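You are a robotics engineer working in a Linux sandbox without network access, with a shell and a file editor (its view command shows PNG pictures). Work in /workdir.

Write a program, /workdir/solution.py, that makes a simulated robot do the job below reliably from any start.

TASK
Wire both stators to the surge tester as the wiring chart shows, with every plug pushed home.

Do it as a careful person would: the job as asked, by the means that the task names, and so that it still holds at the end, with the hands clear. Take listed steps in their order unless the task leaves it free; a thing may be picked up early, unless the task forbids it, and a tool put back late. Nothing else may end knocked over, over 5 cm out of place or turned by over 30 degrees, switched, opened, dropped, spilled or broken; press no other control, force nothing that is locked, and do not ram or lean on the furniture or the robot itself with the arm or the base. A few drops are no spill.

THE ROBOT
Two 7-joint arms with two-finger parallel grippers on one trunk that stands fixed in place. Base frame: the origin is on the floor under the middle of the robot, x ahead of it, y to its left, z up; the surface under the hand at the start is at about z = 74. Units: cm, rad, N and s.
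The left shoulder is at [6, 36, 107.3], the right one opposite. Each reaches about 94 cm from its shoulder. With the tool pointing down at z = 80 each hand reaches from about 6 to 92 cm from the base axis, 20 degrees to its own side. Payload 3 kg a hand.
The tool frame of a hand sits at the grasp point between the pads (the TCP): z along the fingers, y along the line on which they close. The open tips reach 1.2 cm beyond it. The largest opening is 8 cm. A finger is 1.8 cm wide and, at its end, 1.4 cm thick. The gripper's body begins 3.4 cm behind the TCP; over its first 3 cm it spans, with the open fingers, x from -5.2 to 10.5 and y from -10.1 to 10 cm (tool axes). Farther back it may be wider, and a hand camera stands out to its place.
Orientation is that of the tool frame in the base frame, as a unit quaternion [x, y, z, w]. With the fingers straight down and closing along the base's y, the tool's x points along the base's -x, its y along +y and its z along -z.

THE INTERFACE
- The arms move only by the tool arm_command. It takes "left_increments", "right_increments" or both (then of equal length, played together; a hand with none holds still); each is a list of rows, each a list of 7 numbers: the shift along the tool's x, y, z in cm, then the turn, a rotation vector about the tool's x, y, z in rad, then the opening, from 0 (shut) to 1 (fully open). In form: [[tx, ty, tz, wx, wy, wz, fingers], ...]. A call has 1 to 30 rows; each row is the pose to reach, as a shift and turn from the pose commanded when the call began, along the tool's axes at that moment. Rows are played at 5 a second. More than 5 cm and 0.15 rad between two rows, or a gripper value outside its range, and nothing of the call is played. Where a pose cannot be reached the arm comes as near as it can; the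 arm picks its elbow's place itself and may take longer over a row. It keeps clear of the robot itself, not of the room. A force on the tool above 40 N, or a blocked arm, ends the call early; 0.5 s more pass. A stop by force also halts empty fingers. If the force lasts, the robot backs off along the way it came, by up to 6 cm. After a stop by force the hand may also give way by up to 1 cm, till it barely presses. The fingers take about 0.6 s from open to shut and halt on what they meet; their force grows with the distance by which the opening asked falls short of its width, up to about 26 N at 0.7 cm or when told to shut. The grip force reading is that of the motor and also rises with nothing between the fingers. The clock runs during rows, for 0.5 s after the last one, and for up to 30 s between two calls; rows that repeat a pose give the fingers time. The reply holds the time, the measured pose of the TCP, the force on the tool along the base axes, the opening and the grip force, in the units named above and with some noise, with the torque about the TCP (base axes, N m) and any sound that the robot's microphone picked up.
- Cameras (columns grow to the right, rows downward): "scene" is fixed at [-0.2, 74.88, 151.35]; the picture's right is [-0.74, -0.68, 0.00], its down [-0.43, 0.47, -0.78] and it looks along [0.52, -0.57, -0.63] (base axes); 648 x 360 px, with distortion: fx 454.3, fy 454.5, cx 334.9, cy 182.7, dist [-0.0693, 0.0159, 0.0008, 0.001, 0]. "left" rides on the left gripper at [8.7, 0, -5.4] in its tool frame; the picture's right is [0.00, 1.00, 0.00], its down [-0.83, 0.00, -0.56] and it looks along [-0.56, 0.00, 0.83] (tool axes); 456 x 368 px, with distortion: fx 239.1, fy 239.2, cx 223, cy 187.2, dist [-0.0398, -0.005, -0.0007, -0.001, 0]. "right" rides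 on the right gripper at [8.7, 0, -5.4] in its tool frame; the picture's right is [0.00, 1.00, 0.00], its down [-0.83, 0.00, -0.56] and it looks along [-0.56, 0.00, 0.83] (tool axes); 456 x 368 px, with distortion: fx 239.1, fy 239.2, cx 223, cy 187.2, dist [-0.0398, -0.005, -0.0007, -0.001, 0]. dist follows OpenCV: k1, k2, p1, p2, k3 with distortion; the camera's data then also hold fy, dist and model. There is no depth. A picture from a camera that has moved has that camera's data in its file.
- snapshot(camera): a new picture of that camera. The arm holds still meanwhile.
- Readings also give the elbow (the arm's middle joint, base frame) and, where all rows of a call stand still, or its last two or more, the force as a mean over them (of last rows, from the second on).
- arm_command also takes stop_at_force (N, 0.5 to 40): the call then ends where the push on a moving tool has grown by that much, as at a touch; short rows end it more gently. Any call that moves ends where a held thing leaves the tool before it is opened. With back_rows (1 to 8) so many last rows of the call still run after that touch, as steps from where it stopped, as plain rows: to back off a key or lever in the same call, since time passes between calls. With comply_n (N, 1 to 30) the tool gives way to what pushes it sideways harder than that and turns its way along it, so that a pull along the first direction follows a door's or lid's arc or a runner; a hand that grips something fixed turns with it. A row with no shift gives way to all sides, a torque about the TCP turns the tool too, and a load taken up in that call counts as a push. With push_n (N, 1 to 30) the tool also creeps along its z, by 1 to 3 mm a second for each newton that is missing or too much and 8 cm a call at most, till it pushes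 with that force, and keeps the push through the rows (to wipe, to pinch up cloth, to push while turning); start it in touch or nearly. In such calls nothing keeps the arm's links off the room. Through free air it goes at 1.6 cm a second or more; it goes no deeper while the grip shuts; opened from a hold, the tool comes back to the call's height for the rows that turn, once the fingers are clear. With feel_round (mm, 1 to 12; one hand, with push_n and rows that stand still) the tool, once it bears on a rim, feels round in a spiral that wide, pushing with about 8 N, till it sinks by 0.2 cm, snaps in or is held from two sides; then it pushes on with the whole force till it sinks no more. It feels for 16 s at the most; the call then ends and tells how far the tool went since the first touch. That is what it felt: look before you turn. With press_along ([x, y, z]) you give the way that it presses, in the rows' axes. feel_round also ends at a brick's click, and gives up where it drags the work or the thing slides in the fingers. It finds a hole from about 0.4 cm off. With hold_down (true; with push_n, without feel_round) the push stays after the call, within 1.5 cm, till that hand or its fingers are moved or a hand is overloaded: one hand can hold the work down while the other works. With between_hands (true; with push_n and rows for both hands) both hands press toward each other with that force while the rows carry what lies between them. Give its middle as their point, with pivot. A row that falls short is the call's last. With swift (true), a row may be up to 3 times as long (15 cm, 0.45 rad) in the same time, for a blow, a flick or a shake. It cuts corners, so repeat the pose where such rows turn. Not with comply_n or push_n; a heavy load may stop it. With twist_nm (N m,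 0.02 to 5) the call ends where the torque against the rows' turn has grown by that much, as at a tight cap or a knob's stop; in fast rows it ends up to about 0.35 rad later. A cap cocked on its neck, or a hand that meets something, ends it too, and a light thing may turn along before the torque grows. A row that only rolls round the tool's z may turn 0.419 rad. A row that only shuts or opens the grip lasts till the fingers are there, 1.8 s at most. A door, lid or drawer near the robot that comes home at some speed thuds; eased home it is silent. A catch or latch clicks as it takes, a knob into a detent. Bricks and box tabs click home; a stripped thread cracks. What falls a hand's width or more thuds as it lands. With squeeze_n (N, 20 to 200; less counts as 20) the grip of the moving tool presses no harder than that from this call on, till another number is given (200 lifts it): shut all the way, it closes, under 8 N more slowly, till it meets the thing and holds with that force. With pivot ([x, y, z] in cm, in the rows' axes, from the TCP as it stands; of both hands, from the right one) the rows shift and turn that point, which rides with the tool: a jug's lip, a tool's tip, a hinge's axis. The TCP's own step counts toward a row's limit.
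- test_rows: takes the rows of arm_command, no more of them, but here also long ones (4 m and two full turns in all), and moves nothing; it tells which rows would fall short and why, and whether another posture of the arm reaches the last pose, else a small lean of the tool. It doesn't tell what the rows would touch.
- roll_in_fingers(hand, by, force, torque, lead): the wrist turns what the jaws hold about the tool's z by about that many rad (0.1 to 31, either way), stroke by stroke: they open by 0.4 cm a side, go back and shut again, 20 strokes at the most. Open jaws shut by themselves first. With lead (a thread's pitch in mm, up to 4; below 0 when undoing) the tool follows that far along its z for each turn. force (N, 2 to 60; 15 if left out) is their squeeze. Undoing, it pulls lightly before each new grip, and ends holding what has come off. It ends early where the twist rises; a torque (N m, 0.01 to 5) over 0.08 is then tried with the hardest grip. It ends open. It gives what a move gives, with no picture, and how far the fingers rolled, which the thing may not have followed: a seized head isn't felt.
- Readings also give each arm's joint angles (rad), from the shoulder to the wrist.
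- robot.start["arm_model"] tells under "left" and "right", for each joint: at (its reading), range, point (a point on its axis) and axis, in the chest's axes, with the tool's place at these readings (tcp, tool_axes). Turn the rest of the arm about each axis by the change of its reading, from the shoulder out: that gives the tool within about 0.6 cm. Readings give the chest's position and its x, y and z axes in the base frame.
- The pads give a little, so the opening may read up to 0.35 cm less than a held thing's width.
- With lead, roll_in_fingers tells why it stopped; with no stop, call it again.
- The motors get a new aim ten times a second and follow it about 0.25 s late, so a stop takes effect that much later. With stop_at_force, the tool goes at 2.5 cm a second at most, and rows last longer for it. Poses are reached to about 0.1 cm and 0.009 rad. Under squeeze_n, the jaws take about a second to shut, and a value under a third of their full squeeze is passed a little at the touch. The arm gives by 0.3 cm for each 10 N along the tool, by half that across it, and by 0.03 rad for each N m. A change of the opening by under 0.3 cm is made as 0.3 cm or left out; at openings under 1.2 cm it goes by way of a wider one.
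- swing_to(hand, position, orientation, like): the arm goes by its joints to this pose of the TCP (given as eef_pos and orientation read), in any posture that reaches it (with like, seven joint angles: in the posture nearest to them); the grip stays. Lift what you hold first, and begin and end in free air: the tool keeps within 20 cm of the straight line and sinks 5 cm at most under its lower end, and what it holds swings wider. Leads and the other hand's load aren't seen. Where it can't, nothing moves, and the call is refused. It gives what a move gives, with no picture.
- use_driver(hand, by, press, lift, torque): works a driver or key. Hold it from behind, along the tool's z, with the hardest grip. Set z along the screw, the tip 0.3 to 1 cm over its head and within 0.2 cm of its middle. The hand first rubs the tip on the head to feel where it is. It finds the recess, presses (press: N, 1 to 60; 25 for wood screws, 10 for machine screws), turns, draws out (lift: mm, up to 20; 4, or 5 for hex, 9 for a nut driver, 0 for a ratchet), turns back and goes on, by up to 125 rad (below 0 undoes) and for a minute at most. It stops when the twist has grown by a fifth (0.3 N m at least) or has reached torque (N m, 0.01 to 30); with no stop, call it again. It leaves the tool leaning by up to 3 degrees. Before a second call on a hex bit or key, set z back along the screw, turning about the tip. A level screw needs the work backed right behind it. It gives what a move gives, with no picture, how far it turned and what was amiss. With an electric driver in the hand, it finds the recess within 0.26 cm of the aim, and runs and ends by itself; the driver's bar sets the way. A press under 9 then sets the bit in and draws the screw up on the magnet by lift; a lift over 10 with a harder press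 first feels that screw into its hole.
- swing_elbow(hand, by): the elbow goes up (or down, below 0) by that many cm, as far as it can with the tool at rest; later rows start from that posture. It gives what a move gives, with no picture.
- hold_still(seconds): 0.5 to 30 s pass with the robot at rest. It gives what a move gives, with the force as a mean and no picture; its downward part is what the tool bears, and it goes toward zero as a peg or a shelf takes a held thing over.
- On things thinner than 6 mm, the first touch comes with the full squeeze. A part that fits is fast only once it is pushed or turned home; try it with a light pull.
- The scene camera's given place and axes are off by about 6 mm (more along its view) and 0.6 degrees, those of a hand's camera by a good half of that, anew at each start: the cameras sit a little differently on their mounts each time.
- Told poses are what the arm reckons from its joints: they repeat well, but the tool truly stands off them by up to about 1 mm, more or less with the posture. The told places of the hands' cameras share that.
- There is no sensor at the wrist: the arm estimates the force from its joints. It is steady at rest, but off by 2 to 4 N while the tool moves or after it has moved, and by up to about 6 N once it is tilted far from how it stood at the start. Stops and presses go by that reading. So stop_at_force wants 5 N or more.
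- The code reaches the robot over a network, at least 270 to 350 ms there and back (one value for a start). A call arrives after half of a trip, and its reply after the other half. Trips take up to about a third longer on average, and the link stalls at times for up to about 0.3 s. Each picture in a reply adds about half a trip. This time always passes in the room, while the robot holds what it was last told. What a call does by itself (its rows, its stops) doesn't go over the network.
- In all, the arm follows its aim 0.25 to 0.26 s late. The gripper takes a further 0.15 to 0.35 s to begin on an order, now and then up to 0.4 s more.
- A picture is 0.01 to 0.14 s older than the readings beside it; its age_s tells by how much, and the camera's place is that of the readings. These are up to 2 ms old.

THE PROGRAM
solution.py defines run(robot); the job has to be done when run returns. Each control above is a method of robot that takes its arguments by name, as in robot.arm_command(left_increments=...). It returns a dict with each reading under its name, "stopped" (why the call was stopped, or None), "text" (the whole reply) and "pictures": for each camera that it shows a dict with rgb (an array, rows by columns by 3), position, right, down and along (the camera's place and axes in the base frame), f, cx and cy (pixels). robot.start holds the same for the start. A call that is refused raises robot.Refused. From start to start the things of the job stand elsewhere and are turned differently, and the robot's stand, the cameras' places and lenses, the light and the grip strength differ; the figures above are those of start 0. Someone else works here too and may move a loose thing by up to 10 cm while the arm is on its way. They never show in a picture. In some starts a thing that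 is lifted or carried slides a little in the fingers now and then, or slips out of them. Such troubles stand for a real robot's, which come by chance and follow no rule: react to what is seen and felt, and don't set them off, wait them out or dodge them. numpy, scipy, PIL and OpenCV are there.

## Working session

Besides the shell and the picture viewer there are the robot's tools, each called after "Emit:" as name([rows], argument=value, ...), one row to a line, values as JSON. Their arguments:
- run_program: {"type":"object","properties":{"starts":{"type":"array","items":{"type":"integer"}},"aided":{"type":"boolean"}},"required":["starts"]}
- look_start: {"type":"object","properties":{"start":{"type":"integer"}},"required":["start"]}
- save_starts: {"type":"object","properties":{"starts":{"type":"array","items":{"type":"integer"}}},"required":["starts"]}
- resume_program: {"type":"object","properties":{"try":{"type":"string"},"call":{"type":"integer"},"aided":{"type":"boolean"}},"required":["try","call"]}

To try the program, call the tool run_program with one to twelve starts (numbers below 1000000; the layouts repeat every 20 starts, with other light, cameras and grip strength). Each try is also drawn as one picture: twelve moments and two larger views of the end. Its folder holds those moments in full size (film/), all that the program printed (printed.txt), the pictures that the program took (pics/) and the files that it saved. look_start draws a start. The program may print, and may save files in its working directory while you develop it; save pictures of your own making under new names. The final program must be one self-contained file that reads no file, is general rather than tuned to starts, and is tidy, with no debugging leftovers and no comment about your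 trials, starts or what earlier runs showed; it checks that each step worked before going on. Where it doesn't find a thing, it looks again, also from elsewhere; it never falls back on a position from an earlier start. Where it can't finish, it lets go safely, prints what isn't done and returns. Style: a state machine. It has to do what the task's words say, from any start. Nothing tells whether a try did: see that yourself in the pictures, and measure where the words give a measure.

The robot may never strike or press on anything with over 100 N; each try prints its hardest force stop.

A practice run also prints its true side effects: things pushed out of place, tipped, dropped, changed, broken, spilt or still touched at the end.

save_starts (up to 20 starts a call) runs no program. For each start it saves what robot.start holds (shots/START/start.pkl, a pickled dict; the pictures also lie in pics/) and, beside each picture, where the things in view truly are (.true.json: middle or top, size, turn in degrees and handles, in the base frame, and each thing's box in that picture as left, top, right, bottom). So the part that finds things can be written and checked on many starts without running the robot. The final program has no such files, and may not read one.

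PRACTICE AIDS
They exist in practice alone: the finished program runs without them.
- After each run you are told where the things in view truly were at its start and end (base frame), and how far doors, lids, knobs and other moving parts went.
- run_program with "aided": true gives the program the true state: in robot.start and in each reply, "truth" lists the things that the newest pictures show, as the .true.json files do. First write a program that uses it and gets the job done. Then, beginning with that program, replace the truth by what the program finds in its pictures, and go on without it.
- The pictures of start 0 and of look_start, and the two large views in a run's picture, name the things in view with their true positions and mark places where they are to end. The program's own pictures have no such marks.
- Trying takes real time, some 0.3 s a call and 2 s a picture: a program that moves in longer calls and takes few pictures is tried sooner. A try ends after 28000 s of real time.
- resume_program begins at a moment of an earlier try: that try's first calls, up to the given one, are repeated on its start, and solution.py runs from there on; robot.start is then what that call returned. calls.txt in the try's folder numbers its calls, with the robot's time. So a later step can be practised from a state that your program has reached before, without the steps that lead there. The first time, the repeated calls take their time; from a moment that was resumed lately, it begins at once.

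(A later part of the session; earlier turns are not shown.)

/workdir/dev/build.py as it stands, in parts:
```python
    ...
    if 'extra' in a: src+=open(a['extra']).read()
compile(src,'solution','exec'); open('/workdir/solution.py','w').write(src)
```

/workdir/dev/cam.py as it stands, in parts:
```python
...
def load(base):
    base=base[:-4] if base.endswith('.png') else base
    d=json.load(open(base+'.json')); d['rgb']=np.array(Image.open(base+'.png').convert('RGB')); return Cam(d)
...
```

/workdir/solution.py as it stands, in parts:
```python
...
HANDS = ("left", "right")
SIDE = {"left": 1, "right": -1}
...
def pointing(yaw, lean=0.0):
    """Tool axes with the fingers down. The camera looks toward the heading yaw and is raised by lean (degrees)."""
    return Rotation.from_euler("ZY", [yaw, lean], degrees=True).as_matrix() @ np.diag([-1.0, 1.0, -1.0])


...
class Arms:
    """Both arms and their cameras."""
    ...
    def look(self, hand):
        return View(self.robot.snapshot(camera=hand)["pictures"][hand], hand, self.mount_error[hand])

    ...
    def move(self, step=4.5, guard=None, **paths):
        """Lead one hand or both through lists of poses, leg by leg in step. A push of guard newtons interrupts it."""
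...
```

```bash
cd /workdir; awk '$1>=545 && $1<=680' runs/016_start5/log.txt | grep -v "pic c" | cut -c1-210 | head -70; head -5 runs/016_start5/calls.txt | cut -c1-300; python3 - <<'E'
import pickle,numpy as np
np.set_printoptions(precision=2,suppress=True)
r=pickle.load(open('/workdir/dev/rows20.pkl','rb'))
print(type(r))
for k in range(20):
    s=pickle.load(open('/workdir/shots/%d/start.pkl'%k,'rb'))
    print(k,r[k][0],r[k][1],s['left_eef_pos'],s['right_eef_pos'])
E
```

```text
545 1094 STATE choose_lead None
548 1098    unbroken left yellow 0.05
548 1098    unbroken left green 0.0
548 1098 STATE pick_up (3, 5, 'yellow') left back 0.3 cost 0.2 [75.28 22.67 75.56] z [ 0.08 -0.19 -0.98]
553 1109    grip left 0 -> 1.1 40.5 [75.19 22.74 75.54] F [ 0.4 -1.   0.3]
553 1109 STATE hang_up (3, 5, 'yellow')
555 1118 STATE take_hanging (3, 5, 'yellow')
557 1120    hanging [ 54.85  -0.4  107.67] ax[-0.1  -0.08 -0.99] s0.99 ('centre', array([ 54.81,  -0.43, 107.27]), ([54.8, -0.4, 107.2], 6))
559 1122    hanging [ 54.83  -0.39 107.68] ax[-0.09 -0.08 -0.99] s0.99 ('centre', array([ 54.79,  -0.43, 107.28]), ([54.8, -0.4, 107.2], 6))
561 1125    hanging [ 54.96  -0.44 107.83] ax[-0.05 -0.07 -1.  ] s0.89 ('centre', array([ 54.94,  -0.47, 107.43]), ([55.0, -0.4, 107.2], 6))
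561 1125    located [ 55.05  -0.34 107.68] ax[-0.06 -0.08 -1.  ] s0.85 ('centre', array([ 55.03,  -0.38, 107.28]), 'tilt 6', ([55.0, -0.4, 107.2], 6))
563 1128    hanging [ 56.53   0.66 107.84] ax[-0.05 -0.09 -0.99] s0.84 ('centre', array([ 56.51,   0.62, 107.44]), ([56.4, 0.6, 107.2], 7))
565 1132    grip right 0 -> 1.13 40.1 [ 56.87  -0.46 108.64] F [-2.3 -1.6 -1.7]
566 1132    held right [-0.39  0.01  1.15] ax[-0.4  -0.    0.92] s0.63 w 1.13  ('centre', array([ 56.97,  -0.4 , 107.03]), 'tilt 1', ([56.9, -0.4, 107.0], 3))
566 1132 STATE take_stock (3, 5, 'yellow')
566 1132 STATE hand_over (3, 5, 'yellow')
567 1140    heard thud
569 1145    grip left 7 -> 6.95 0.0 [ 52.97   3.91 104.58] F [1.6 2.7 1.3]
569 1145 STATE take_hanging (3, 5, 'yellow')
571 1147    hanging [ 57.87   1.59 104.72] ax[-0.03 -0.53 -0.85] s0.97 ('centre', array([ 57.86,   1.38, 104.38]), ([58.3, 1.3, 104.2], 38))
573 1149    hanging [ 58.3    1.25 104.65] ax[ 0.01 -0.54 -0.84] s0.97 ('centre', array([ 58.3 ,   1.03, 104.31]), ([58.8, 0.9, 104.1], 38))
575 1152    hanging [ 58.31   1.23 104.63] ax[ 0.01 -0.54 -0.84] s0.98 ('centre', array([ 58.31,   1.02, 104.3 ]), ([58.8, 0.9, 104.1], 38))
577 1154    hanging None None
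580 1159    hanging [ 58.29   1.24 104.67] ax[ 0.01 -0.53 -0.85] s0.97 ('centre', array([ 58.29,   1.03, 104.33]), ([58.8, 0.9, 104.1], 38))
582 1162    hanging [ 58.3    1.24 104.66] ax[ 0.01 -0.53 -0.85] s0.97 ('centre', array([ 58.3 ,   1.03, 104.32]), ([58.8, 0.9, 104.1], 38))
584 1165    hanging None None
587 1170    hanging [ 58.29   1.24 104.63] ax[-0.01 -0.54 -0.84] s0.97 ('centre', array([ 58.28,   1.03, 104.29]), ([58.8, 0.9, 104.1], 38))
589 1174    hanging [ 58.26   1.25 104.65] ax[ 0.   -0.54 -0.84] s0.98 ('centre', array([ 58.26,   1.03, 104.31]), ([58.8, 0.9, 104.1], 38))
591 1176    hanging None None
594 1182    hanging [ 58.28   1.22 104.64] ax[ 0.01 -0.53 -0.85] s0.97 ('centre', array([ 58.28,   1.01, 104.3 ]), ([58.8, 0.9, 104.1], 38))
597 1188    hanging [ 57.48   1.32 105.57] ax[ 0.06 -0.48 -0.88] s0.92 ('centre', array([ 57.51,   1.13, 105.22]), ([58.8, 0.9, 104.1], 38))
599 1190    hanging [ 57.61   1.3  105.45] ax[ 0.02 -0.49 -0.87] s0.90 ('centre', array([ 57.62,   1.1 , 105.11]), ([58.8, 0.9, 104.1], 38))
601 1193    hanging [ 58.85   1.14 104.27] ax[-0.22 -0.56 -0.79] s0.87 ('centre', array([ 58.76,   0.91, 103.96]), ([58.8, 0.9, 104.1], 38))
601 1193    located [ 58.88   1.1  104.22] ax[-0.24 -0.56 -0.79] s0.91 ('centre', array([ 58.78,   0.88, 103.91]), 'tilt 38', ([58.8, 0.9, 104.1], 38))
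603 1197    hanging [ 58.94   1.17 104.44] ax[-0.25 -0.57 -0.79] s0.63 ('centre', array([ 58.84,   0.94, 104.12]), ([58.8, 0.9, 104.1], 38))
604 1199    grip left 0 -> 1.08 39.5 [ 58.23   3.06 104.69] F [ 1.8  0.9 -1.3]
606 1204    grip left 7 -> 7.02 0.2 [ 57.9    3.04 104.07] F [2.3 3.  2.2]
606 1204    FAILURE the cord was bent
606 1204 STATE take_hanging (3, 5, 'yellow')
608 1206    hanging [ 58.82   1.25 104.49] ax[-0.08 -0.5  -0.86] s0.93 ('centre', array([ 58.79,   1.05, 104.14]), ([59.3, 0.9, 103.8], 34))
610 1208    hanging [ 58.86   1.22 104.45] ax[-0.08 -0.5  -0.86] s0.93 ('centre', array([ 58.82,   1.02, 104.11]), ([59.3, 0.9, 103.8], 34))
612 1210    hanging [ 59.33   1.16 104.02] ax[-0.2  -0.52 -0.83] s0.91 ('centre', array([ 59.25,   0.95, 103.69]), ([59.3, 0.9, 103.8], 34))
612 1210    located [ 59.38   1.11 103.95] ax[-0.22 -0.52 -0.83] s0.93 ('centre', array([ 59.29,   0.9 , 103.62]), 'tilt 34', ([59.3, 0.9, 103.8], 34))
614 1214    hanging [ 59.4    0.96 104.15] ax[-0.2  -0.54 -0.82] s0.56 ('centre', array([ 59.32,   0.74, 103.82]), ([59.2, 0.7, 103.7], 35))
615 1216    grip left 0 -> 1.15 39.6 [ 58.94   3.1  104.35] F [ 1.2 -1.7  1. ]
617 1221    grip left 7 -> 6.97 0.1 [ 58.6    2.95 103.89] F [1.1 2.7 2.2]
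617 1221    FAILURE the cord was bent
617 1221 STATE take_hanging (3, 5, 'yellow')
619 1223    hanging [ 58.51   1.24 104.53] ax[-0.03 -0.46 -0.89] s0.90 ('centre', array([ 58.49,   1.06, 104.18]), ([59.2, 0.9, 103.6], 32))
621 1225    hanging [ 58.59   1.22 104.47] ax[-0.06 -0.47 -0.88] s0.91 ('centre', array([ 58.56,   1.03, 104.12]), ([59.2, 0.9, 103.6], 32))
623 1227    hanging [ 59.16   1.18 103.9 ] ax[-0.18 -0.49 -0.86] s0.87 ('centre', array([ 59.09,   0.98, 103.56]), ([59.2, 0.9, 103.6], 32))
623 1227    located [ 59.31   1.05 103.74] ax[-0.22 -0.49 -0.85] s0.87 ('centre', array([ 59.22,   0.86, 103.4 ]), 'tilt 32', ([59.2, 0.9, 103.6], 32))
625 1231    hanging [ 59.36   1.14 104.05] ax[-0.17 -0.5  -0.85] s0.57 ('centre', array([ 59.29,   0.94, 103.71]), ([59.2, 0.9, 103.6], 32))
626 1233    grip left 0 -> 1.13 39.1 [ 58.95   3.12 104.12] F [ 3.4  1.4 -0.3]
628 1237    grip left 7 -> 6.99 0.2 [ 58.56   3.21 103.73] F [2.  1.8 1.2]
628 1237    FAILURE the cord was bent
628 1237 STATE take_hanging (3, 5, 'yellow')
630 1239    hanging [ 58.38   1.41 104.55] ax[-0.   -0.44 -0.9 ] s0.91 ('centre', array([ 58.38,   1.23, 104.19]), ([59.2, 1.0, 103.6], 31))
632 1242    hanging [ 58.41   1.41 104.53] ax[-0.01 -0.45 -0.89] s0.92 ('centre', array([ 58.4 ,   1.23, 104.17]), ([59.2, 1.0, 103.6], 31))
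634 1244    hanging [ 59.11   1.31 103.92] ax[-0.16 -0.48 -0.86] s0.90 ('centre', array([ 59.04,   1.12, 103.58]), ([59.2, 1.0, 103.6], 31))
634 1244    located [ 59.18   1.25 103.83] ax[-0.18 -0.47 -0.86] s0.88 ('centre', array([ 59.1 ,   1.06, 103.48]), 'tilt 30', ([59.2, 1.0, 103.6], 31))
636 1248    hanging [ 59.31   1.28 103.96] ax[-0.18 -0.47 -0.86] s0.55 ('centre', array([ 59.23,   1.09, 103.61]), ([59.2, 1.0, 103.6], 31))
637 1250    grip left 0 -> 1.08 40.1 [ 58.82   3.32 104.26] F [0.6 0.5 0.7]
639 1254    grip left 7 -> 7.04 0.1 [ 58.59   3.31 103.86] F [1.9 1.5 0.8]
639 1254    FAILURE the cord was bent
639 1254 STATE take_hanging (3, 5, 'yellow')
641 1256    hanging [ 58.98   1.27 104.22] ax[-0.09 -0.46 -0.88] s0.93 ('centre', array([ 58.94,   1.09, 103.87]), ([59.3, 1.0, 103.5], 31))
643 1258    hanging [ 59.03   1.21 104.13] ax[-0.11 -0.47 -0.88] s0.94 ('centre', array([ 58.99,   1.02, 103.78]), ([59.3, 0.9, 103.5], 31))
645 1261    hanging [ 59.27   1.24 103.95] ax[-0.14 -0.48 -0.86] s0.89 ('centre', array([ 59.22,   1.05, 103.6 ]), ([59.3, 0.9, 103.5], 31))
645 1261    located [ 59.4    1.12 103.78] ax[-0.18 -0.47 -0.86] s0.90 ('centre', array([ 59.32,   0.93, 103.44]), 'tilt 30', ([59.3, 0.9, 103.5], 31))
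1 3.9 s arm_command
2 10.3 s arm_command
3 10.6 s snapshot
4 13.8 s arm_command
5 14.1 s snapshot
<class 'dict'>
0 [59.01  0.25 79.    0.  ] [50.83 -0.81 80.    0.01] [52.21, 45.73, 108.21] [64.6, -1.82, 105.75]
1 [59.12 -9.83 79.   -0.01] [51.1  -8.5  80.   -0.01] [44.75, 32.53, 106.31] [60.06, -16.6, 109.5]
2 [58.86 -5.94 79.    0.01] [50.53 -5.2  80.   -0.01] [49.98, 41.55, 109.05] [60.89, -15.5, 108.46]
3 [ 63.6  -15.59  79.    -0.01] [ 55.57 -15.91  80.    -0.07] [55.8, 25.08, 109.35] [60.32, -27.08, 105.78]
4 [64.05  0.15 79.   -0.01] [55.12 -0.31 80.   -0.01] [40.43, 32.52, 110.66] [60.62, -13.42, 102.33]
5 [68.6  -0.13 79.   -0.05] [60.57  0.3  80.   -0.01] [46.32, 39.8, 103.85] [58.83, -11.96, 108.21]
6 [57.61  0.71 79.   -0.01] [49.43  2.35 80.   -0.04] [44.62, 43.84, 107.48] [48.14, -5.84, 100.19]
7 [68.42  4.39 79.    0.03] [59.78  4.37 80.    0.03] [42.9, 43.08, 102.34] [53.58, -1.51, 101.27]
8 [58.15  0.27 79.   -0.04] [50.11  0.86 80.    0.  ] [51.65, 36.94, 100.87] [66.94, -12.28, 102.17]
9 [73.84 -4.98 79.    0.04] [65.5  -4.99 80.   -0.01] [46.34, 25.58, 109.3] [48.0, -7.24, 100.98]
10 [53.61  0.41 79.   -0.03] [44.68  0.55 80.    0.05] [53.91, 39.87, 109.49] [48.48, -0.34, 109.42]
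11 [74.22 -5.48 79.   -0.04] [65.14 -5.04 80.    0.  ] [55.93, 38.73, 105.51] [47.84, -8.18, 106.84]
12 [62.26 -0.35 79.    0.03] [53.66  2.29 80.    0.07] [57.38, 39.87, 110.47] [65.6, -3.64, 110.03]
13 [59.28 -4.92 79.   -0.04] [50.51 -5.14 80.   -0.01] [48.9, 29.55, 110.32] [64.04, -11.33, 100.53]
14 [69.38  0.33 79.   -0.05] [60.9  -0.27 80.   -0.01] [46.68, 40.93, 100.7] [48.13, -6.01, 102.68]
15 [ 69.05 -10.26  79.     0.  ] [ 60.27 -10.26  80.     0.  ] [51.91, 28.14, 109.76] [61.51, -16.51, 102.91]
16 [ 64.06 -10.78  79.     0.03] [ 55.88 -10.48  80.    -0.04] [58.79, 37.38, 107.62] [60.28, -14.77, 101.48]
17 [ 68.62 -11.48  79.     0.03] [ 60.43 -10.43  80.     0.  ] [46.96, 29.28, 106.8] [57.66, -11.09, 105.65]
18 [58.71 -5.35 79.   -0.04] [50.38 -4.6  80.   -0.01] [46.22, 30.45, 105.63] [40.66, -5.47, 109.81]
19 [63.66 -6.28 79.   -0.01] [56.08 -6.88 80.    0.  ] [57.9, 37.35, 108.6] [66.27, -15.58, 103.6]
```

```bash
cd /workdir; grep -c "cord was bent" runs/01[3-6]*/log.txt; grep -h "located" runs/01[56]*/log.txt | sed -E 's/.*ax\[([^]]*)\].*/\1/' | python3 -c "
import sys,numpy as np
a=np.array([[float(x) for x in l.split()] for l in sys.stdin]);print(len(a))
t=np.degrees(np.arctan2(a[:,0],-a[:,2]));s=np.degrees(np.arctan2(a[:,1],-a[:,2]))
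print(np.sort(t).round());print(np.sort(abs(s)).round())"; grep -h FAILURE runs/01[56]*/log.txt | cut -d' ' -f3- | sort | uniq -c
cat > dev/exp5.py <<'E'
import pickle
STARTS=%s
def run(robot):
    a=Arms(robot); p=np.array(robot.start['left_eef_pos']+robot.start['right_eef_pos'])
    row=min(STARTS,key=lambda s:np.linalg.norm(np.array(s[0])-p))[1]
    a.opening={h:0.5 for h in HANDS}
    def at(h,o): return np.r_[row[:2],0]+np.multiply(o,(1,SIDE[h],1))
    a.move(**{h:[(np.r_[at(h,(-6,24,100))[:2],106],pointing(-90*SIDE[h],28))] for h in HANDS})
    for o in ((-6,24,100),(-12,26,90),(2,26,90)):
        a.move(**{h:[(at(h,o),pointing(-90*SIDE[h],28))] for h in HANDS})
        for h in HANDS: a.look(h)
E
python3 - <<'E'
import pickle,glob
r=pickle.load(open('/workdir/dev/rows20.pkl','rb'))
S=[]
for k in range(20):
    s=pickle.load(open('/workdir/shots/%d/start.pkl'%k,'rb')); S.append((list(s['left_eef_pos'])+list(s['right_eef_pos']),[float(x) for x in r[k][0]]))
src=''.join(open(f).read() for f in sorted(glob.glob('/workdir/dev/parts/[126]0*.py')))
open('/workdir/solution.py','w').write(src+'\n'+open('/workdir/dev/exp5.py').read()%repr(S))
E
```

```text
runs/013_start0/log.txt:0
runs/013_start4/log.txt:0
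runs/013_start5/log.txt:0
runs/013_start9/log.txt:0
runs/014_start4/log.txt:0
runs/015_start0/log.txt:0
runs/015_start4/log.txt:0
runs/015_start5/log.txt:2
runs/015_start9/log.txt:0
runs/016_start0/log.txt:0
runs/016_start4/log.txt:0
runs/016_start5/log.txt:8
runs/016_start9/log.txt:0
120
[-17. -15. -15. -13. -12. -12. -12. -12. -12. -12. -11. -11. -11. -11.
 -11. -11. -10. -10. -10.  -9.  -9.  -9.  -9.  -9.  -9.  -8.  -8.  -8.
  -8.  -8.  -8.  -8.  -8.  -8.  -7.  -7.  -7.  -7.  -7.  -6.  -6.  -6.
  -6.  -6.  -5.  -4.  -4.  -4.  -3.  -3.  -2.  -2.  -2.  -2.  -2.  -2.
  -2.  -1.  -1.  -1.  -1.  -1.  -1.  -1.  -1.  -1.  -1.  -1.  -0.  -0.
   0.   0.   0.   0.  -0.  -0.   0.   0.   0.   1.   1.   1.   1.   1.
   1.   1.   1.   1.   1.   1.   1.   2.   2.   2.   2.   2.   2.   2.
   2.   2.   3.   4.   4.   4.   5.   5.   6.   6.   6.   7.   7.   8.
   8.   8.   8.   9.  10.  11.  11.  11.]
[ 0.  1.  1.  1.  1.  1.  2.  2.  2.  2.  2.  2.  2.  2.  2.  2.  2.  2.
  2.  2.  2.  3.  3.  3.  3.  3.  3.  3.  3.  3.  3.  3.  3.  3.  3.  3.
  3.  3.  3.  3.  3.  3.  3.  3.  3.  3.  4.  4.  4.  4.  4.  5.  5.  5.
  5.  5.  5. 12. 13. 18. 19. 19. 20. 20. 21. 21. 21. 21. 21. 22. 22. 22.
 22. 22. 22. 23. 23. 23. 23. 24. 24. 24. 24. 24. 24. 24. 24. 24. 24. 24.
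 24. 24. 24. 24. 24. 24. 24. 25. 26. 27. 27. 28. 28. 28. 28. 28. 28. 29.
 29. 29. 29. 29. 29. 29. 29. 29. 30. 30. 32. 35.]
      1    FAILURE stopped in row 3 (right hand): the force on the tool passed its limit at 40 N (the readings are from
      9    FAILURE the cord was bent
     13    FAILURE the hanging plug could not be gripped
```

Emit:
run_program(starts=[0,1,2,3,4,5,6,7,8,9,10,11])

```text
start 0: the program ran to its end; ended at 12 s after 10 calls; force stops 0; side effects: none; picture: runs/017_start0/film.png
truly, at the start (base frame, cm): red test lead middle [33.2, 33.9, 74.3]; red plug middle [36.8, 22.9, 74.6], turned 128.0 degrees; red plug middle [40.3, 24.7, 74.6], turned 133.0 degrees; red test lead middle [56.0, -35.0, 74.3]; red plug middle [54.0, -23.6, 74.6], turned 92.0 degrees; red plug middle [58.1, -23.6, 74.6], turned 93.0 degrees; yellow test lead middle [49.2, -39.1, 74.3]; yellow plug middle [46.7, -27.8, 74.6], turned 154.0 degrees; yellow plug middle [49.7, -27.5, 74.6], turned 97.0 degrees; yellow test lead middle [63.1, 32.5, 74.3]; yellow plug middle [61.3, 21.0, 74.6], turned 96.0 degrees; yellow plug middle [65.3, 21.1, 74.6], turned 88.0 degrees; blue test lead middle [72.8, -32.7, 74.3]; blue plug middle [68.2, -22.0, 74.6], turned 97.0 degrees; blue plug middle [72.1, -21.1, 74.6], turned 108.0 degrees; blue test lead middle [47.6, 33.0, 74.3]
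truly, at the end (base frame, cm): red test lead middle [33.2, 33.9, 74.3]; red plug middle [36.8, 22.9, 74.6], turned 128.0 degrees; red plug middle [40.3, 24.7, 74.6], turned 133.0 degrees; red test lead middle [56.0, -35.0, 74.3]; red plug middle [54.0, -23.6, 74.6], turned 92.0 degrees; red plug middle [58.1, -23.6, 74.6], turned 93.0 degrees; yellow test lead middle [49.2, -39.1, 74.3]; yellow plug middle [46.7, -27.8, 74.6], turned 154.0 degrees; yellow plug middle [49.7, -27.5, 74.6], turned 97.0 degrees; yellow test lead middle [63.1, 32.5, 74.3]; yellow plug middle [61.3, 21.0, 74.6], turned 96.0 degrees; yellow plug middle [65.3, 21.1, 74.6], turned 88.0 degrees; blue test lead middle [72.8, -32.7, 74.3]; blue plug middle [68.2, -22.0, 74.6], turned 97.0 degrees; blue plug middle [72.1, -21.1, 74.6], turned 108.0 degrees; blue test lead middle [47.6, 33.0, 74.3]

start 1: the program ran to its end; ended at 12 s after 10 calls; force stops 0; side effects: none; picture: runs/017_start1/film.png
truly, at the start (base frame, cm): red test lead middle [37.8, 24.9, 74.3]; red plug middle [36.7, 13.3, 74.6], turned 96.0 degrees; red plug middle [40.7, 13.6, 74.6], turned 98.0 degrees; red test lead middle [58.9, -42.1, 74.3]; red plug middle [54.4, -31.4, 74.6], turned 106.0 degrees; red plug middle [58.3, -30.5, 74.6], turned 106.0 degrees; yellow test lead middle [45.9, -46.9, 74.3]; yellow plug middle [46.3, -35.2, 74.6], turned 84.0 degrees; yellow plug middle [50.3, -36.1, 74.6], turned 74.0 degrees; yellow test lead middle [63.1, 27.0, 74.3]; yellow plug middle [61.9, 15.6, 74.6], turned 92.0 degrees; yellow plug middle [65.9, 15.7, 74.6], turned 92.0 degrees; blue test lead middle [70.0, -46.3, 74.3]; blue plug middle [64.5, -36.1, 74.6], turned 102.0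 degrees; blue plug middle [68.3, -34.8, 74.6], turned 113.0 degrees; blue test lead middle [50.0, 26.3, 74.3]
truly, at the end (base frame, cm): red test lead middle [37.8, 24.9, 74.3]; red plug middle [36.7, 13.3, 74.6], turned 96.0 degrees; red plug middle [40.7, 13.6, 74.6], turned 98.0 degrees; red test lead middle [58.9, -42.1, 74.3]; red plug middle [54.4, -31.4, 74.6], turned 106.0 degrees; red plug middle [58.3, -30.5, 74.6], turned 106.0 degrees; yellow test lead middle [45.9, -46.9, 74.3]; yellow plug middle [46.3, -35.2, 74.6], turned 84.0 degrees; yellow plug middle [50.3, -36.1, 74.6], turned 74.0 degrees; yellow test lead middle [63.1, 27.0, 74.3]; yellow plug middle [61.9, 15.6, 74.6], turned 92.0 degrees; yellow plug middle [65.9, 15.7, 74.6], turned 92.0 degrees; blue test lead middle [70.0, -46.3, 74.3]; blue plug middle [64.5, -36.1, 74.6], turned 102.0 degrees; blue plug middle [68.3, -34.8, 74.6], turned 113.0 degrees; blue test lead middle [50.0, 26.3, 74.3]

start 2: the program ran to its end; ended at 12 s after 10 calls; force stops 0; side effects: none; picture: runs/017_start2/film.png
truly, at the start (base frame, cm): red test lead middle [30.4, 28.6, 74.1]; red plug middle [34.3, 17.6, 74.6], turned -155.0 degrees; red plug middle [37.8, 19.6, 74.6], turned -159.0 degrees; red test lead middle [55.1, -40.3, 74.3]; red plug middle [54.3, -28.7, 74.6], turned 84.0 degrees; red plug middle [58.3, -29.2, 74.6], turned 85.0 degrees; yellow test lead middle [48.7, -40.9, 74.3]; yellow plug middle [45.3, -29.8, 74.6], turned 106.0 degrees; yellow plug middle [49.3, -29.3, 74.6], turned 96.0 degrees; yellow test lead middle [69.8, 29.2, 74.3]; yellow plug middle [68.0, 17.8, 74.6], turned 96.0 degrees; yellow plug middle [72.0, 17.9, 74.6], turned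 88.0 degrees; blue test lead middle [61.6, -43.0, 74.3]; blue plug middle [63.3, -31.6, 74.6], turned 65.0 degrees; blue plug middle [67.1, -32.8, 74.6], turned 77.0 degrees; blue test lead middle [51.9, 32.4, 74.4]
truly, at the end (base frame, cm): red test lead middle [30.4, 28.6, 74.1]; red plug middle [34.3, 17.6, 74.6], turned -155.0 degrees; red plug middle [37.8, 19.6, 74.6], turned -159.0 degrees; red test lead middle [55.1, -40.3, 74.3]; red plug middle [54.3, -28.7, 74.6], turned 84.0 degrees; red plug middle [58.3, -29.2, 74.6], turned 85.0 degrees; yellow test lead middle [48.7, -40.9, 74.3]; yellow plug middle [45.3, -29.8, 74.6], turned 106.0 degrees; yellow plug middle [49.3, -29.3, 74.6], turned 96.0 degrees; yellow test lead middle [69.8, 29.2, 74.3]; yellow plug middle [68.0, 17.8, 74.6], turned 96.0 degrees; yellow plug middle [72.0, 17.9, 74.6], turned 88.0 degrees; blue test lead middle [61.6, -43.0, 74.3]; blue plug middle [63.3, -31.6, 74.6], turned 65.0 degrees; blue plug middle [67.1, -32.8, 74.6], turned 77.0 degrees; blue test lead middle [51.9, 32.4, 74.4]

start 3: the program ran to its end; ended at 12 s after 10 calls; force stops 0; side effects: none; picture: runs/017_start3/film.png
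truly, at the start (base frame, cm): red test lead middle [42.0, 21.6, 74.3]; red plug middle [42.7, 10.0, 74.6], turned 105.0 degrees; red plug middle [46.6, 11.0, 74.6], turned 107.0 degrees; red test lead middle [59.9, -48.4, 74.3]; red plug middle [57.8, -37.0, 74.6], turned 93.0 degrees; red plug middle [61.8, -37.0, 74.6], turned 93.0 degrees; yellow test lead middle [52.9, -48.6, 74.3]; yellow plug middle [50.5, -37.2, 74.6], turned 98.0 degrees; yellow plug middle [54.5, -37.0, 74.6], turned 88.0 degrees; yellow test lead middle [74.1, 22.0, 74.3]; yellow plug middle [69.9, 11.2, 74.6], turned 83.0 degrees; yellow plug middle [73.8, 10.4, 74.6], turned 75.0 degrees; blue test lead middle [73.7, -51.9, 74.3]; blue plug middle [71.6, -40.5, 74.6], turned 83.0 degrees; blue plug middle [75.6, -40.5, 74.6], turned 95.0 degrees; blue test lead middle [54.0, 19.8, 74.3]
truly, at the end (base frame, cm): red test lead middle [42.0, 21.6, 74.3]; red plug middle [42.7, 10.0, 74.6], turned 105.0 degrees; red plug middle [46.6, 11.0, 74.6], turned 107.0 degrees; red test lead middle [59.9, -48.4, 74.3]; red plug middle [57.8, -37.0, 74.6], turned 93.0 degrees; red plug middle [61.8, -37.0, 74.6], turned 93.0 degrees; yellow test lead middle [52.9, -48.6, 74.3]; yellow plug middle [50.5, -37.2, 74.6], turned 98.0 degrees; yellow plug middle [54.5, -37.0, 74.6], turned 88.0 degrees; yellow test lead middle [74.1, 22.0, 74.3]; yellow plug middle [69.9, 11.2, 74.6], turned 83.0 degrees; yellow plug middle [73.8, 10.4, 74.6], turned 75.0 degrees; blue test lead middle [73.7, -51.9, 74.3]; blue plug middle [71.6, -40.5, 74.6], turned 83.0 degrees; blue plug middle [75.6, -40.5, 74.6], turned 95.0 degrees; blue test lead middle [54.0, 19.8, 74.3]

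start 4: the program ran to its end; ended at 13 s after 10 calls; force stops 0; side effects: none; picture: runs/017_start4/film.png
truly, at the start (base frame, cm): red test lead middle [46.1, 33.2, 74.3]; red plug middle [41.1, 22.7, 74.6], turned 76.0 degrees; red plug middle [45.0, 21.7, 74.6], turned 78.0 degrees; red test lead middle [60.1, -38.8, 74.4]; red plug middle [58.8, -27.7, 74.6], turned 49.0 degrees; red plug middle [60.8, -27.1, 74.6], turned 20.0 degrees; yellow test lead middle [54.0, -33.8, 74.3]; yellow plug middle [51.7, -22.4, 74.6], turned 99.0 degrees; yellow plug middle [55.7, -22.3, 74.6], turned 87.0 degrees; yellow test lead middle [69.3, 40.0, 74.3]; yellow plug middle [66.6, 28.7, 74.6], turned 88.0 degrees; yellow plug middle [70.6, 28.4, 74.6], turned 83.0 degrees; blue test lead middle [64.9, -40.0, 74.4]; blue plug middle [67.2, -28.6, 74.6], turned 23.0 degrees; blue plug middle [70.4, -30.1, 74.6], turned 114.0 degrees; blue test lead middle [53.8, 35.7, 74.3]
truly, at the end (base frame, cm): red test lead middle [46.1, 33.2, 74.3]; red plug middle [41.1, 22.7, 74.6], turned 76.0 degrees; red plug middle [45.0, 21.7, 74.6], turned 78.0 degrees; red test lead middle [60.1, -38.8, 74.4]; red plug middle [58.8, -27.7, 74.6], turned 49.0 degrees; red plug middle [60.8, -27.1, 74.6], turned 20.0 degrees; yellow test lead middle [54.0, -33.8, 74.3]; yellow plug middle [51.7, -22.4, 74.6], turned 99.0 degrees; yellow plug middle [55.7, -22.3, 74.6], turned 87.0 degrees; yellow test lead middle [69.3, 40.0, 74.3]; yellow plug middle [66.6, 28.7, 74.6], turned 88.0 degrees; yellow plug middle [70.6, 28.4, 74.6], turned 83.0 degrees; blue test lead middle [64.9, -40.0, 74.4]; blue plug middle [67.2, -28.6, 74.6], turned 23.0 degrees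; blue plug middle [70.4, -30.1, 74.6], turned 114.0 degrees; blue test lead middle [53.8, 35.7, 74.3]

start 5: the program ran to its end; ended at 12 s after 10 calls; force stops 0; side effects: none; picture: runs/017_start5/film.png
truly, at the start (base frame, cm): red test lead middle [48.9, 32.6, 74.3]; red plug middle [44.0, 22.1, 74.6], turned 76.0 degrees; red plug middle [47.9, 21.1, 74.6], turned 79.0 degrees; red test lead middle [68.0, -39.1, 74.3]; red plug middle [64.0, -28.3, 74.6], turned 103.0 degrees; red plug middle [68.0, -27.6, 74.6], turned 103.0 degrees; yellow test lead middle [59.7, -32.8, 74.3]; yellow plug middle [55.9, -21.8, 74.6], turned 105.0 degrees; yellow plug middle [59.8, -21.2, 74.6], turned 95.0 degrees; yellow test lead middle [73.5, 33.3, 74.4]; yellow plug middle [75.5, 21.9, 74.6], turned -161.0 degrees; yellow plug middle [79.4, 23.3, 74.6], turned -161.0 degrees; blue test lead middle [77.9, -38.3, 74.3]; blue plug middle [73.0, -27.8, 74.6], turned 98.0 degrees; blue plug middle [76.9, -26.8, 74.6], turned 110.0 degrees; blue test lead middle [63.6, 32.0, 74.3]
truly, at the end (base frame, cm): red test lead middle [48.9, 32.6, 74.3]; red plug middle [44.0, 22.1, 74.6], turned 76.0 degrees; red plug middle [47.9, 21.1, 74.6], turned 79.0 degrees; red test lead middle [68.0, -39.1, 74.3]; red plug middle [64.0, -28.3, 74.6], turned 103.0 degrees; red plug middle [68.0, -27.6, 74.6], turned 103.0 degrees; yellow test lead middle [59.7, -32.8, 74.3]; yellow plug middle [55.9, -21.8, 74.6], turned 105.0 degrees; yellow plug middle [59.8, -21.2, 74.6], turned 95.0 degrees; yellow test lead middle [73.5, 33.3, 74.4]; yellow plug middle [75.5, 21.9, 74.6], turned -161.0 degrees; yellow plug middle [79.4, 23.3, 74.6], turned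 -161.0 degrees; blue test lead middle [77.9, -38.3, 74.3]; blue plug middle [73.0, -27.8, 74.6], turned 98.0 degrees; blue plug middle [76.9, -26.8, 74.6], turned 110.0 degrees; blue test lead middle [63.6, 32.0, 74.3]

start 6: the program ran to its end; ended at 12 s after 10 calls; force stops 0; side effects: none; picture: runs/017_start6/film.png
truly, at the start (base frame, cm): red test lead middle [39.1, 37.5, 74.3]; red plug middle [37.0, 26.1, 74.6], turned 91.0 degrees; red plug middle [41.0, 26.0, 74.6], turned 93.0 degrees; red test lead middle [54.9, -32.7, 74.3]; red plug middle [53.4, -21.2, 74.6], turned 90.0 degrees; red plug middle [57.4, -21.4, 74.6], turned 90.0 degrees; yellow test lead middle [47.6, -36.6, 74.3]; yellow plug middle [45.1, -25.3, 74.6], turned 99.0 degrees; yellow plug middle [49.1, -25.1, 74.6], turned 89.0 degrees; yellow test lead middle [70.5, 36.2, 74.3]; yellow plug middle [65.8, 25.6, 74.6], turned 81.0 degrees; yellow plug middle [69.7, 24.7, 74.6], turned 73.0 degrees; blue test lead middle [68.7, -34.6, 74.3]; blue plug middle [62.9, -24.5, 74.6], turned 103.0 degrees; blue plug middle [66.7, -23.1, 74.6], turned 115.0 degrees; blue test lead middle [50.9, 37.9, 74.3]
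truly, at the end (base frame, cm): red test lead middle [39.1, 37.5, 74.3]; red plug middle [37.0, 26.1, 74.6], turned 91.0 degrees; red plug middle [41.0, 26.0, 74.6], turned 93.0 degrees; red test lead middle [54.9, -32.7, 74.3]; red plug middle [53.4, -21.2, 74.6], turned 90.0 degrees; red plug middle [57.4, -21.4, 74.6], turned 90.0 degrees; yellow test lead middle [47.6, -36.6, 74.3]; yellow plug middle [45.1, -25.3, 74.6], turned 99.0 degrees; yellow plug middle [49.1, -25.1, 74.6], turned 89.0 degrees; yellow test lead middle [70.5, 36.2, 74.3]; yellow plug middle [65.8, 25.6, 74.6], turned 81.0 degrees; yellow plug middle [69.7, 24.7, 74.6], turned 73.0 degrees; blue test lead middle [68.7, -34.6, 74.3]; blue plug middle [62.9, -24.5, 74.6], turned 103.0 degrees; blue plug middle [66.7, -23.1, 74.6], turned 115.0 degrees; blue test lead middle [50.9, 37.9, 74.3]

start 7: the program ran to its end; ended at 12 s after 10 calls; force stops 0; side effects: none; picture: runs/017_start7/film.png
truly, at the start (base frame, cm): red test lead middle [47.8, 41.6, 74.3]; red plug middle [45.5, 30.2, 74.6], turned 90.0 degrees; red plug middle [49.5, 30.1, 74.6], turned 92.0 degrees; red test lead middle [64.7, -33.6, 74.3]; red plug middle [63.3, -22.1, 74.6], turned 89.0 degrees; red plug middle [67.3, -22.3, 74.6], turned 90.0 degrees; yellow test lead middle [57.0, -33.9, 74.3]; yellow plug middle [56.0, -22.4, 74.6], turned 91.0 degrees; yellow plug middle [60.0, -22.7, 74.6], turned 81.0 degrees; yellow test lead middle [71.0, 39.5, 74.4]; yellow plug middle [74.0, 28.1, 74.6], turned -65.0 degrees; yellow plug middle [77.7, 30.2, 74.6], turned -45.0 degrees; blue test lead middle [75.2, -28.3, 74.3]; blue plug middle [77.4, -16.9, 74.6], turned 62.0 degrees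; blue plug middle [81.1, -18.3, 74.6], turned 74.0 degrees; blue test lead middle [56.5, 38.0, 74.3]
truly, at the end (base frame, cm): red test lead middle [47.8, 41.6, 74.3]; red plug middle [45.5, 30.2, 74.6], turned 90.0 degrees; red plug middle [49.5, 30.1, 74.6], turned 92.0 degrees; red test lead middle [64.7, -33.6, 74.3]; red plug middle [63.3, -22.1, 74.6], turned 89.0 degrees; red plug middle [67.3, -22.3, 74.6], turned 90.0 degrees; yellow test lead middle [57.0, -33.9, 74.3]; yellow plug middle [56.0, -22.4, 74.6], turned 91.0 degrees; yellow plug middle [60.0, -22.7, 74.6], turned 81.0 degrees; yellow test lead middle [71.0, 39.5, 74.4]; yellow plug middle [74.0, 28.1, 74.6], turned -65.0 degrees; yellow plug middle [77.7, 30.2, 74.6], turned -45.0 degrees; blue test lead middle [75.2, -28.3, 74.3]; blue plug middle [77.4, -16.9, 74.6], turned 62.0 degrees; blue plug middle [81.1, -18.3, 74.6], turned 74.0 degrees; blue test lead middle [56.5, 38.0, 74.3]

start 8: the program ran to its end; ended at 13 s after 10 calls; force stops 0; side effects: none; picture: runs/017_start8/film.png
truly, at the start (base frame, cm): red test lead middle [33.1, 38.2, 74.3]; red plug middle [33.9, 26.6, 74.6], turned 105.0 degrees; red plug middle [37.8, 27.6, 74.6], turned 108.0 degrees; red test lead middle [54.1, -40.1, 74.4]; red plug middle [54.6, -28.7, 74.6], turned -104.0 degrees; red plug middle [58.3, -29.1, 74.6], turned 87.0 degrees; yellow test lead middle [49.6, -33.7, 74.4]; yellow plug middle [46.5, -22.5, 74.6], turned 169.0 degrees; yellow plug middle [50.4, -22.2, 74.6], turned 174.0 degrees; yellow test lead middle [63.4, 36.7, 74.3]; yellow plug middle [63.4, 25.1, 74.6], turned 105.0 degrees; yellow plug middle [67.3, 25.8, 74.6], turned 97.0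 degrees; blue test lead middle [69.0, -37.5, 74.3]; blue plug middle [65.9, -26.3, 74.6], turned 89.0 degrees; blue plug middle [69.9, -25.9, 74.6], turned 101.0 degrees; blue test lead middle [48.7, 36.7, 74.3]
truly, at the end (base frame, cm): red test lead middle [33.1, 38.2, 74.3]; red plug middle [33.9, 26.6, 74.6], turned 105.0 degrees; red plug middle [37.8, 27.6, 74.6], turned 108.0 degrees; red test lead middle [54.1, -40.1, 74.4]; red plug middle [54.6, -28.7, 74.6], turned -104.0 degrees; red plug middle [58.3, -29.1, 74.6], turned 87.0 degrees; yellow test lead middle [49.6, -33.7, 74.4]; yellow plug middle [46.5, -22.5, 74.6], turned 169.0 degrees; yellow plug middle [50.4, -22.2, 74.6], turned 174.0 degrees; yellow test lead middle [63.4, 36.7, 74.3]; yellow plug middle [63.4, 25.1, 74.6], turned 105.0 degrees; yellow plug middle [67.3, 25.8, 74.6], turned 97.0 degrees; blue test lead middle [69.0, -37.5, 74.3]; blue plug middle [65.9, -26.3, 74.6], turned 89.0 degrees; blue plug middle [69.9, -25.9, 74.6], turned 101.0 degrees; blue test lead middle [48.7, 36.7, 74.3]

start 9: the program ran to its end; ended at 13 s after 10 calls; force stops 0; side effects: none; picture: runs/017_start9/film.png
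truly, at the start (base frame, cm): red test lead middle [56.1, 32.8, 74.3]; red plug middle [54.3, 21.3, 74.6], turned 93.0 degrees; red plug middle [58.3, 21.4, 74.6], turned 95.0 degrees; red test lead middle [69.2, -42.1, 74.6]; red plug middle [67.4, -30.3, 74.6], turned -117.0 degrees; red plug middle [72.6, -31.0, 74.6], turned -100.0 degrees; yellow test lead middle [64.5, -42.1, 74.3]; yellow plug middle [60.6, -31.2, 74.6], turned 108.0 degrees; yellow plug middle [64.5, -30.5, 74.6], turned 94.0 degrees; yellow test lead middle [81.3, 28.3, 74.3]; yellow plug middle [76.6, 17.7, 74.6], turned 81.0 degrees; yellow plug middle [80.5, 16.7, 74.6], turned 73.0 degrees; blue test lead middle [71.8, -40.1, 74.6]; blue plug middle [78.0, -30.6, 74.6], turned -39.0 degrees; blue plug middle [79.9, -31.9, 74.6], turned -27.0 degrees; blue test lead middle [62.3, 30.9, 74.3]
truly, at the end (base frame, cm): red test lead middle [56.1, 32.8, 74.3]; red plug middle [54.3, 21.3, 74.6], turned 93.0 degrees; red plug middle [58.3, 21.4, 74.6], turned 95.0 degrees; red test lead middle [69.2, -42.1, 74.6]; red plug middle [67.4, -30.3, 74.6], turned -117.0 degrees; red plug middle [72.6, -31.0, 74.6], turned -100.0 degrees; yellow test lead middle [64.5, -42.1, 74.3]; yellow plug middle [60.6, -31.2, 74.6], turned 108.0 degrees; yellow plug middle [64.5, -30.5, 74.6], turned 94.0 degrees; yellow test lead middle [81.3, 28.3, 74.3]; yellow plug middle [76.6, 17.7, 74.6], turned 81.0 degrees; yellow plug middle [80.5, 16.7, 74.6], turned 73.0 degrees; blue test lead middle [71.8, -40.1, 74.6]; blue plug middle [78.0, -30.6, 74.6], turned -39.0 degrees; blue plug middle [79.9, -31.9, 74.6], turned -27.0 degrees; blue test lead middle [62.3, 30.9, 74.3]

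start 10: the program ran to its end; ended at 13 s after 10 calls; force stops 0; side effects: none; picture: runs/017_start10/film.png
truly, at the start (base frame, cm): red test lead middle [40.4, 39.0, 74.3]; red plug middle [33.1, 29.6, 74.6], turned 61.0 degrees; red plug middle [35.1, 29.4, 74.6], turned 58.0 degrees; red test lead middle [50.9, -34.5, 74.3]; red plug middle [49.2, -23.1, 74.6], turned 91.0 degrees; red plug middle [53.2, -23.2, 74.6], turned 92.0 degrees; yellow test lead middle [41.2, -34.2, 74.4]; yellow plug middle [41.7, -22.5, 74.6], turned 0.0 degrees; yellow plug middle [45.6, -23.5, 74.6], turned 4.0 degrees; yellow test lead middle [59.5, 34.4, 74.3]; yellow plug middle [57.3, 23.1, 74.6], turned 94.0 degrees; yellow plug middle [61.3, 23.0, 74.6], turned 85.0 degrees; blue test lead middle [61.1, -36.6, 74.3]; blue plug middle [61.8, -25.0, 74.6], turned 69.0 degrees; blue plug middle [65.7, -26.0, 74.6], turned 81.0 degrees; blue test lead middle [42.8, 38.7, 74.5]
truly, at the end (base frame, cm): red test lead middle [40.4, 39.0, 74.3]; red plug middle [33.1, 29.6, 74.6], turned 61.0 degrees; red plug middle [35.1, 29.4, 74.6], turned 58.0 degrees; red test lead middle [50.9, -34.5, 74.3]; red plug middle [49.2, -23.1, 74.6], turned 91.0 degrees; red plug middle [53.2, -23.2, 74.6], turned 92.0 degrees; yellow test lead middle [41.2, -34.2, 74.4]; yellow plug middle [41.7, -22.5, 74.6], turned 0.0 degrees; yellow plug middle [45.6, -23.5, 74.6], turned 4.0 degrees; yellow test lead middle [59.5, 34.4, 74.3]; yellow plug middle [57.3, 23.1, 74.6], turned 94.0 degrees; yellow plug middle [61.3, 23.0, 74.6], turned 85.0 degrees; blue test lead middle [61.1, -36.6, 74.3]; blue plug middle [61.8, -25.0, 74.6], turned 69.0 degrees; blue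 plug middle [65.7, -26.0, 74.6], turned 81.0 degrees; blue test lead middle [42.8, 38.7, 74.5]

start 11: the program ran to its end; ended at 13 s after 10 calls; force stops 0; side effects: none; picture: runs/017_start11/film.png
truly, at the start (base frame, cm): red test lead middle [55.8, 32.5, 74.4]; red plug middle [49.3, 23.0, 74.6], turned 15.0 degrees; red plug middle [52.7, 21.1, 74.6], turned -10.0 degrees; red test lead middle [69.2, -41.8, 74.3]; red plug middle [68.8, -30.3, 74.6], turned 85.0 degrees; red plug middle [72.7, -30.8, 74.6], turned 85.0 degrees; yellow test lead middle [60.7, -38.5, 74.3]; yellow plug middle [60.3, -26.9, 74.6], turned 88.0 degrees; yellow plug middle [64.3, -27.4, 74.6], turned 78.0 degrees; yellow test lead middle [83.7, 30.2, 74.3]; yellow plug middle [80.8, 19.0, 74.6], turned 90.0 degrees; yellow plug middle [84.8, 18.7, 74.6], turned 82.0 degrees; blue test lead middle [85.0, -39.0, 74.3]; blue plug middle [82.6, -27.7, 74.6], turned 85.0 degrees; blue plug middle [86.6, -27.5, 74.6], turned 97.0 degrees; blue test lead middle [60.8, 34.9, 74.3]
truly, at the end (base frame, cm): red test lead middle [55.8, 32.5, 74.4]; red plug middle [49.3, 23.0, 74.6], turned 15.0 degrees; red plug middle [52.7, 21.1, 74.6], turned -10.0 degrees; red test lead middle [69.2, -41.8, 74.3]; red plug middle [68.8, -30.3, 74.6], turned 85.0 degrees; red plug middle [72.7, -30.8, 74.6], turned 85.0 degrees; yellow test lead middle [60.7, -38.5, 74.3]; yellow plug middle [60.3, -26.9, 74.6], turned 88.0 degrees; yellow plug middle [64.3, -27.4, 74.6], turned 78.0 degrees; yellow test lead middle [83.7, 30.2, 74.3]; yellow plug middle [80.8, 19.0, 74.6], turned 90.0 degrees; yellow plug middle [84.8, 18.7, 74.6], turned 82.0 degrees;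 blue test lead middle [85.0, -39.0, 74.3]; blue plug middle [82.6, -27.7, 74.6], turned 85.0 degrees; blue plug middle [86.6, -27.5, 74.6], turned 97.0 degrees; blue test lead middle [60.8, 34.9, 74.3]
```

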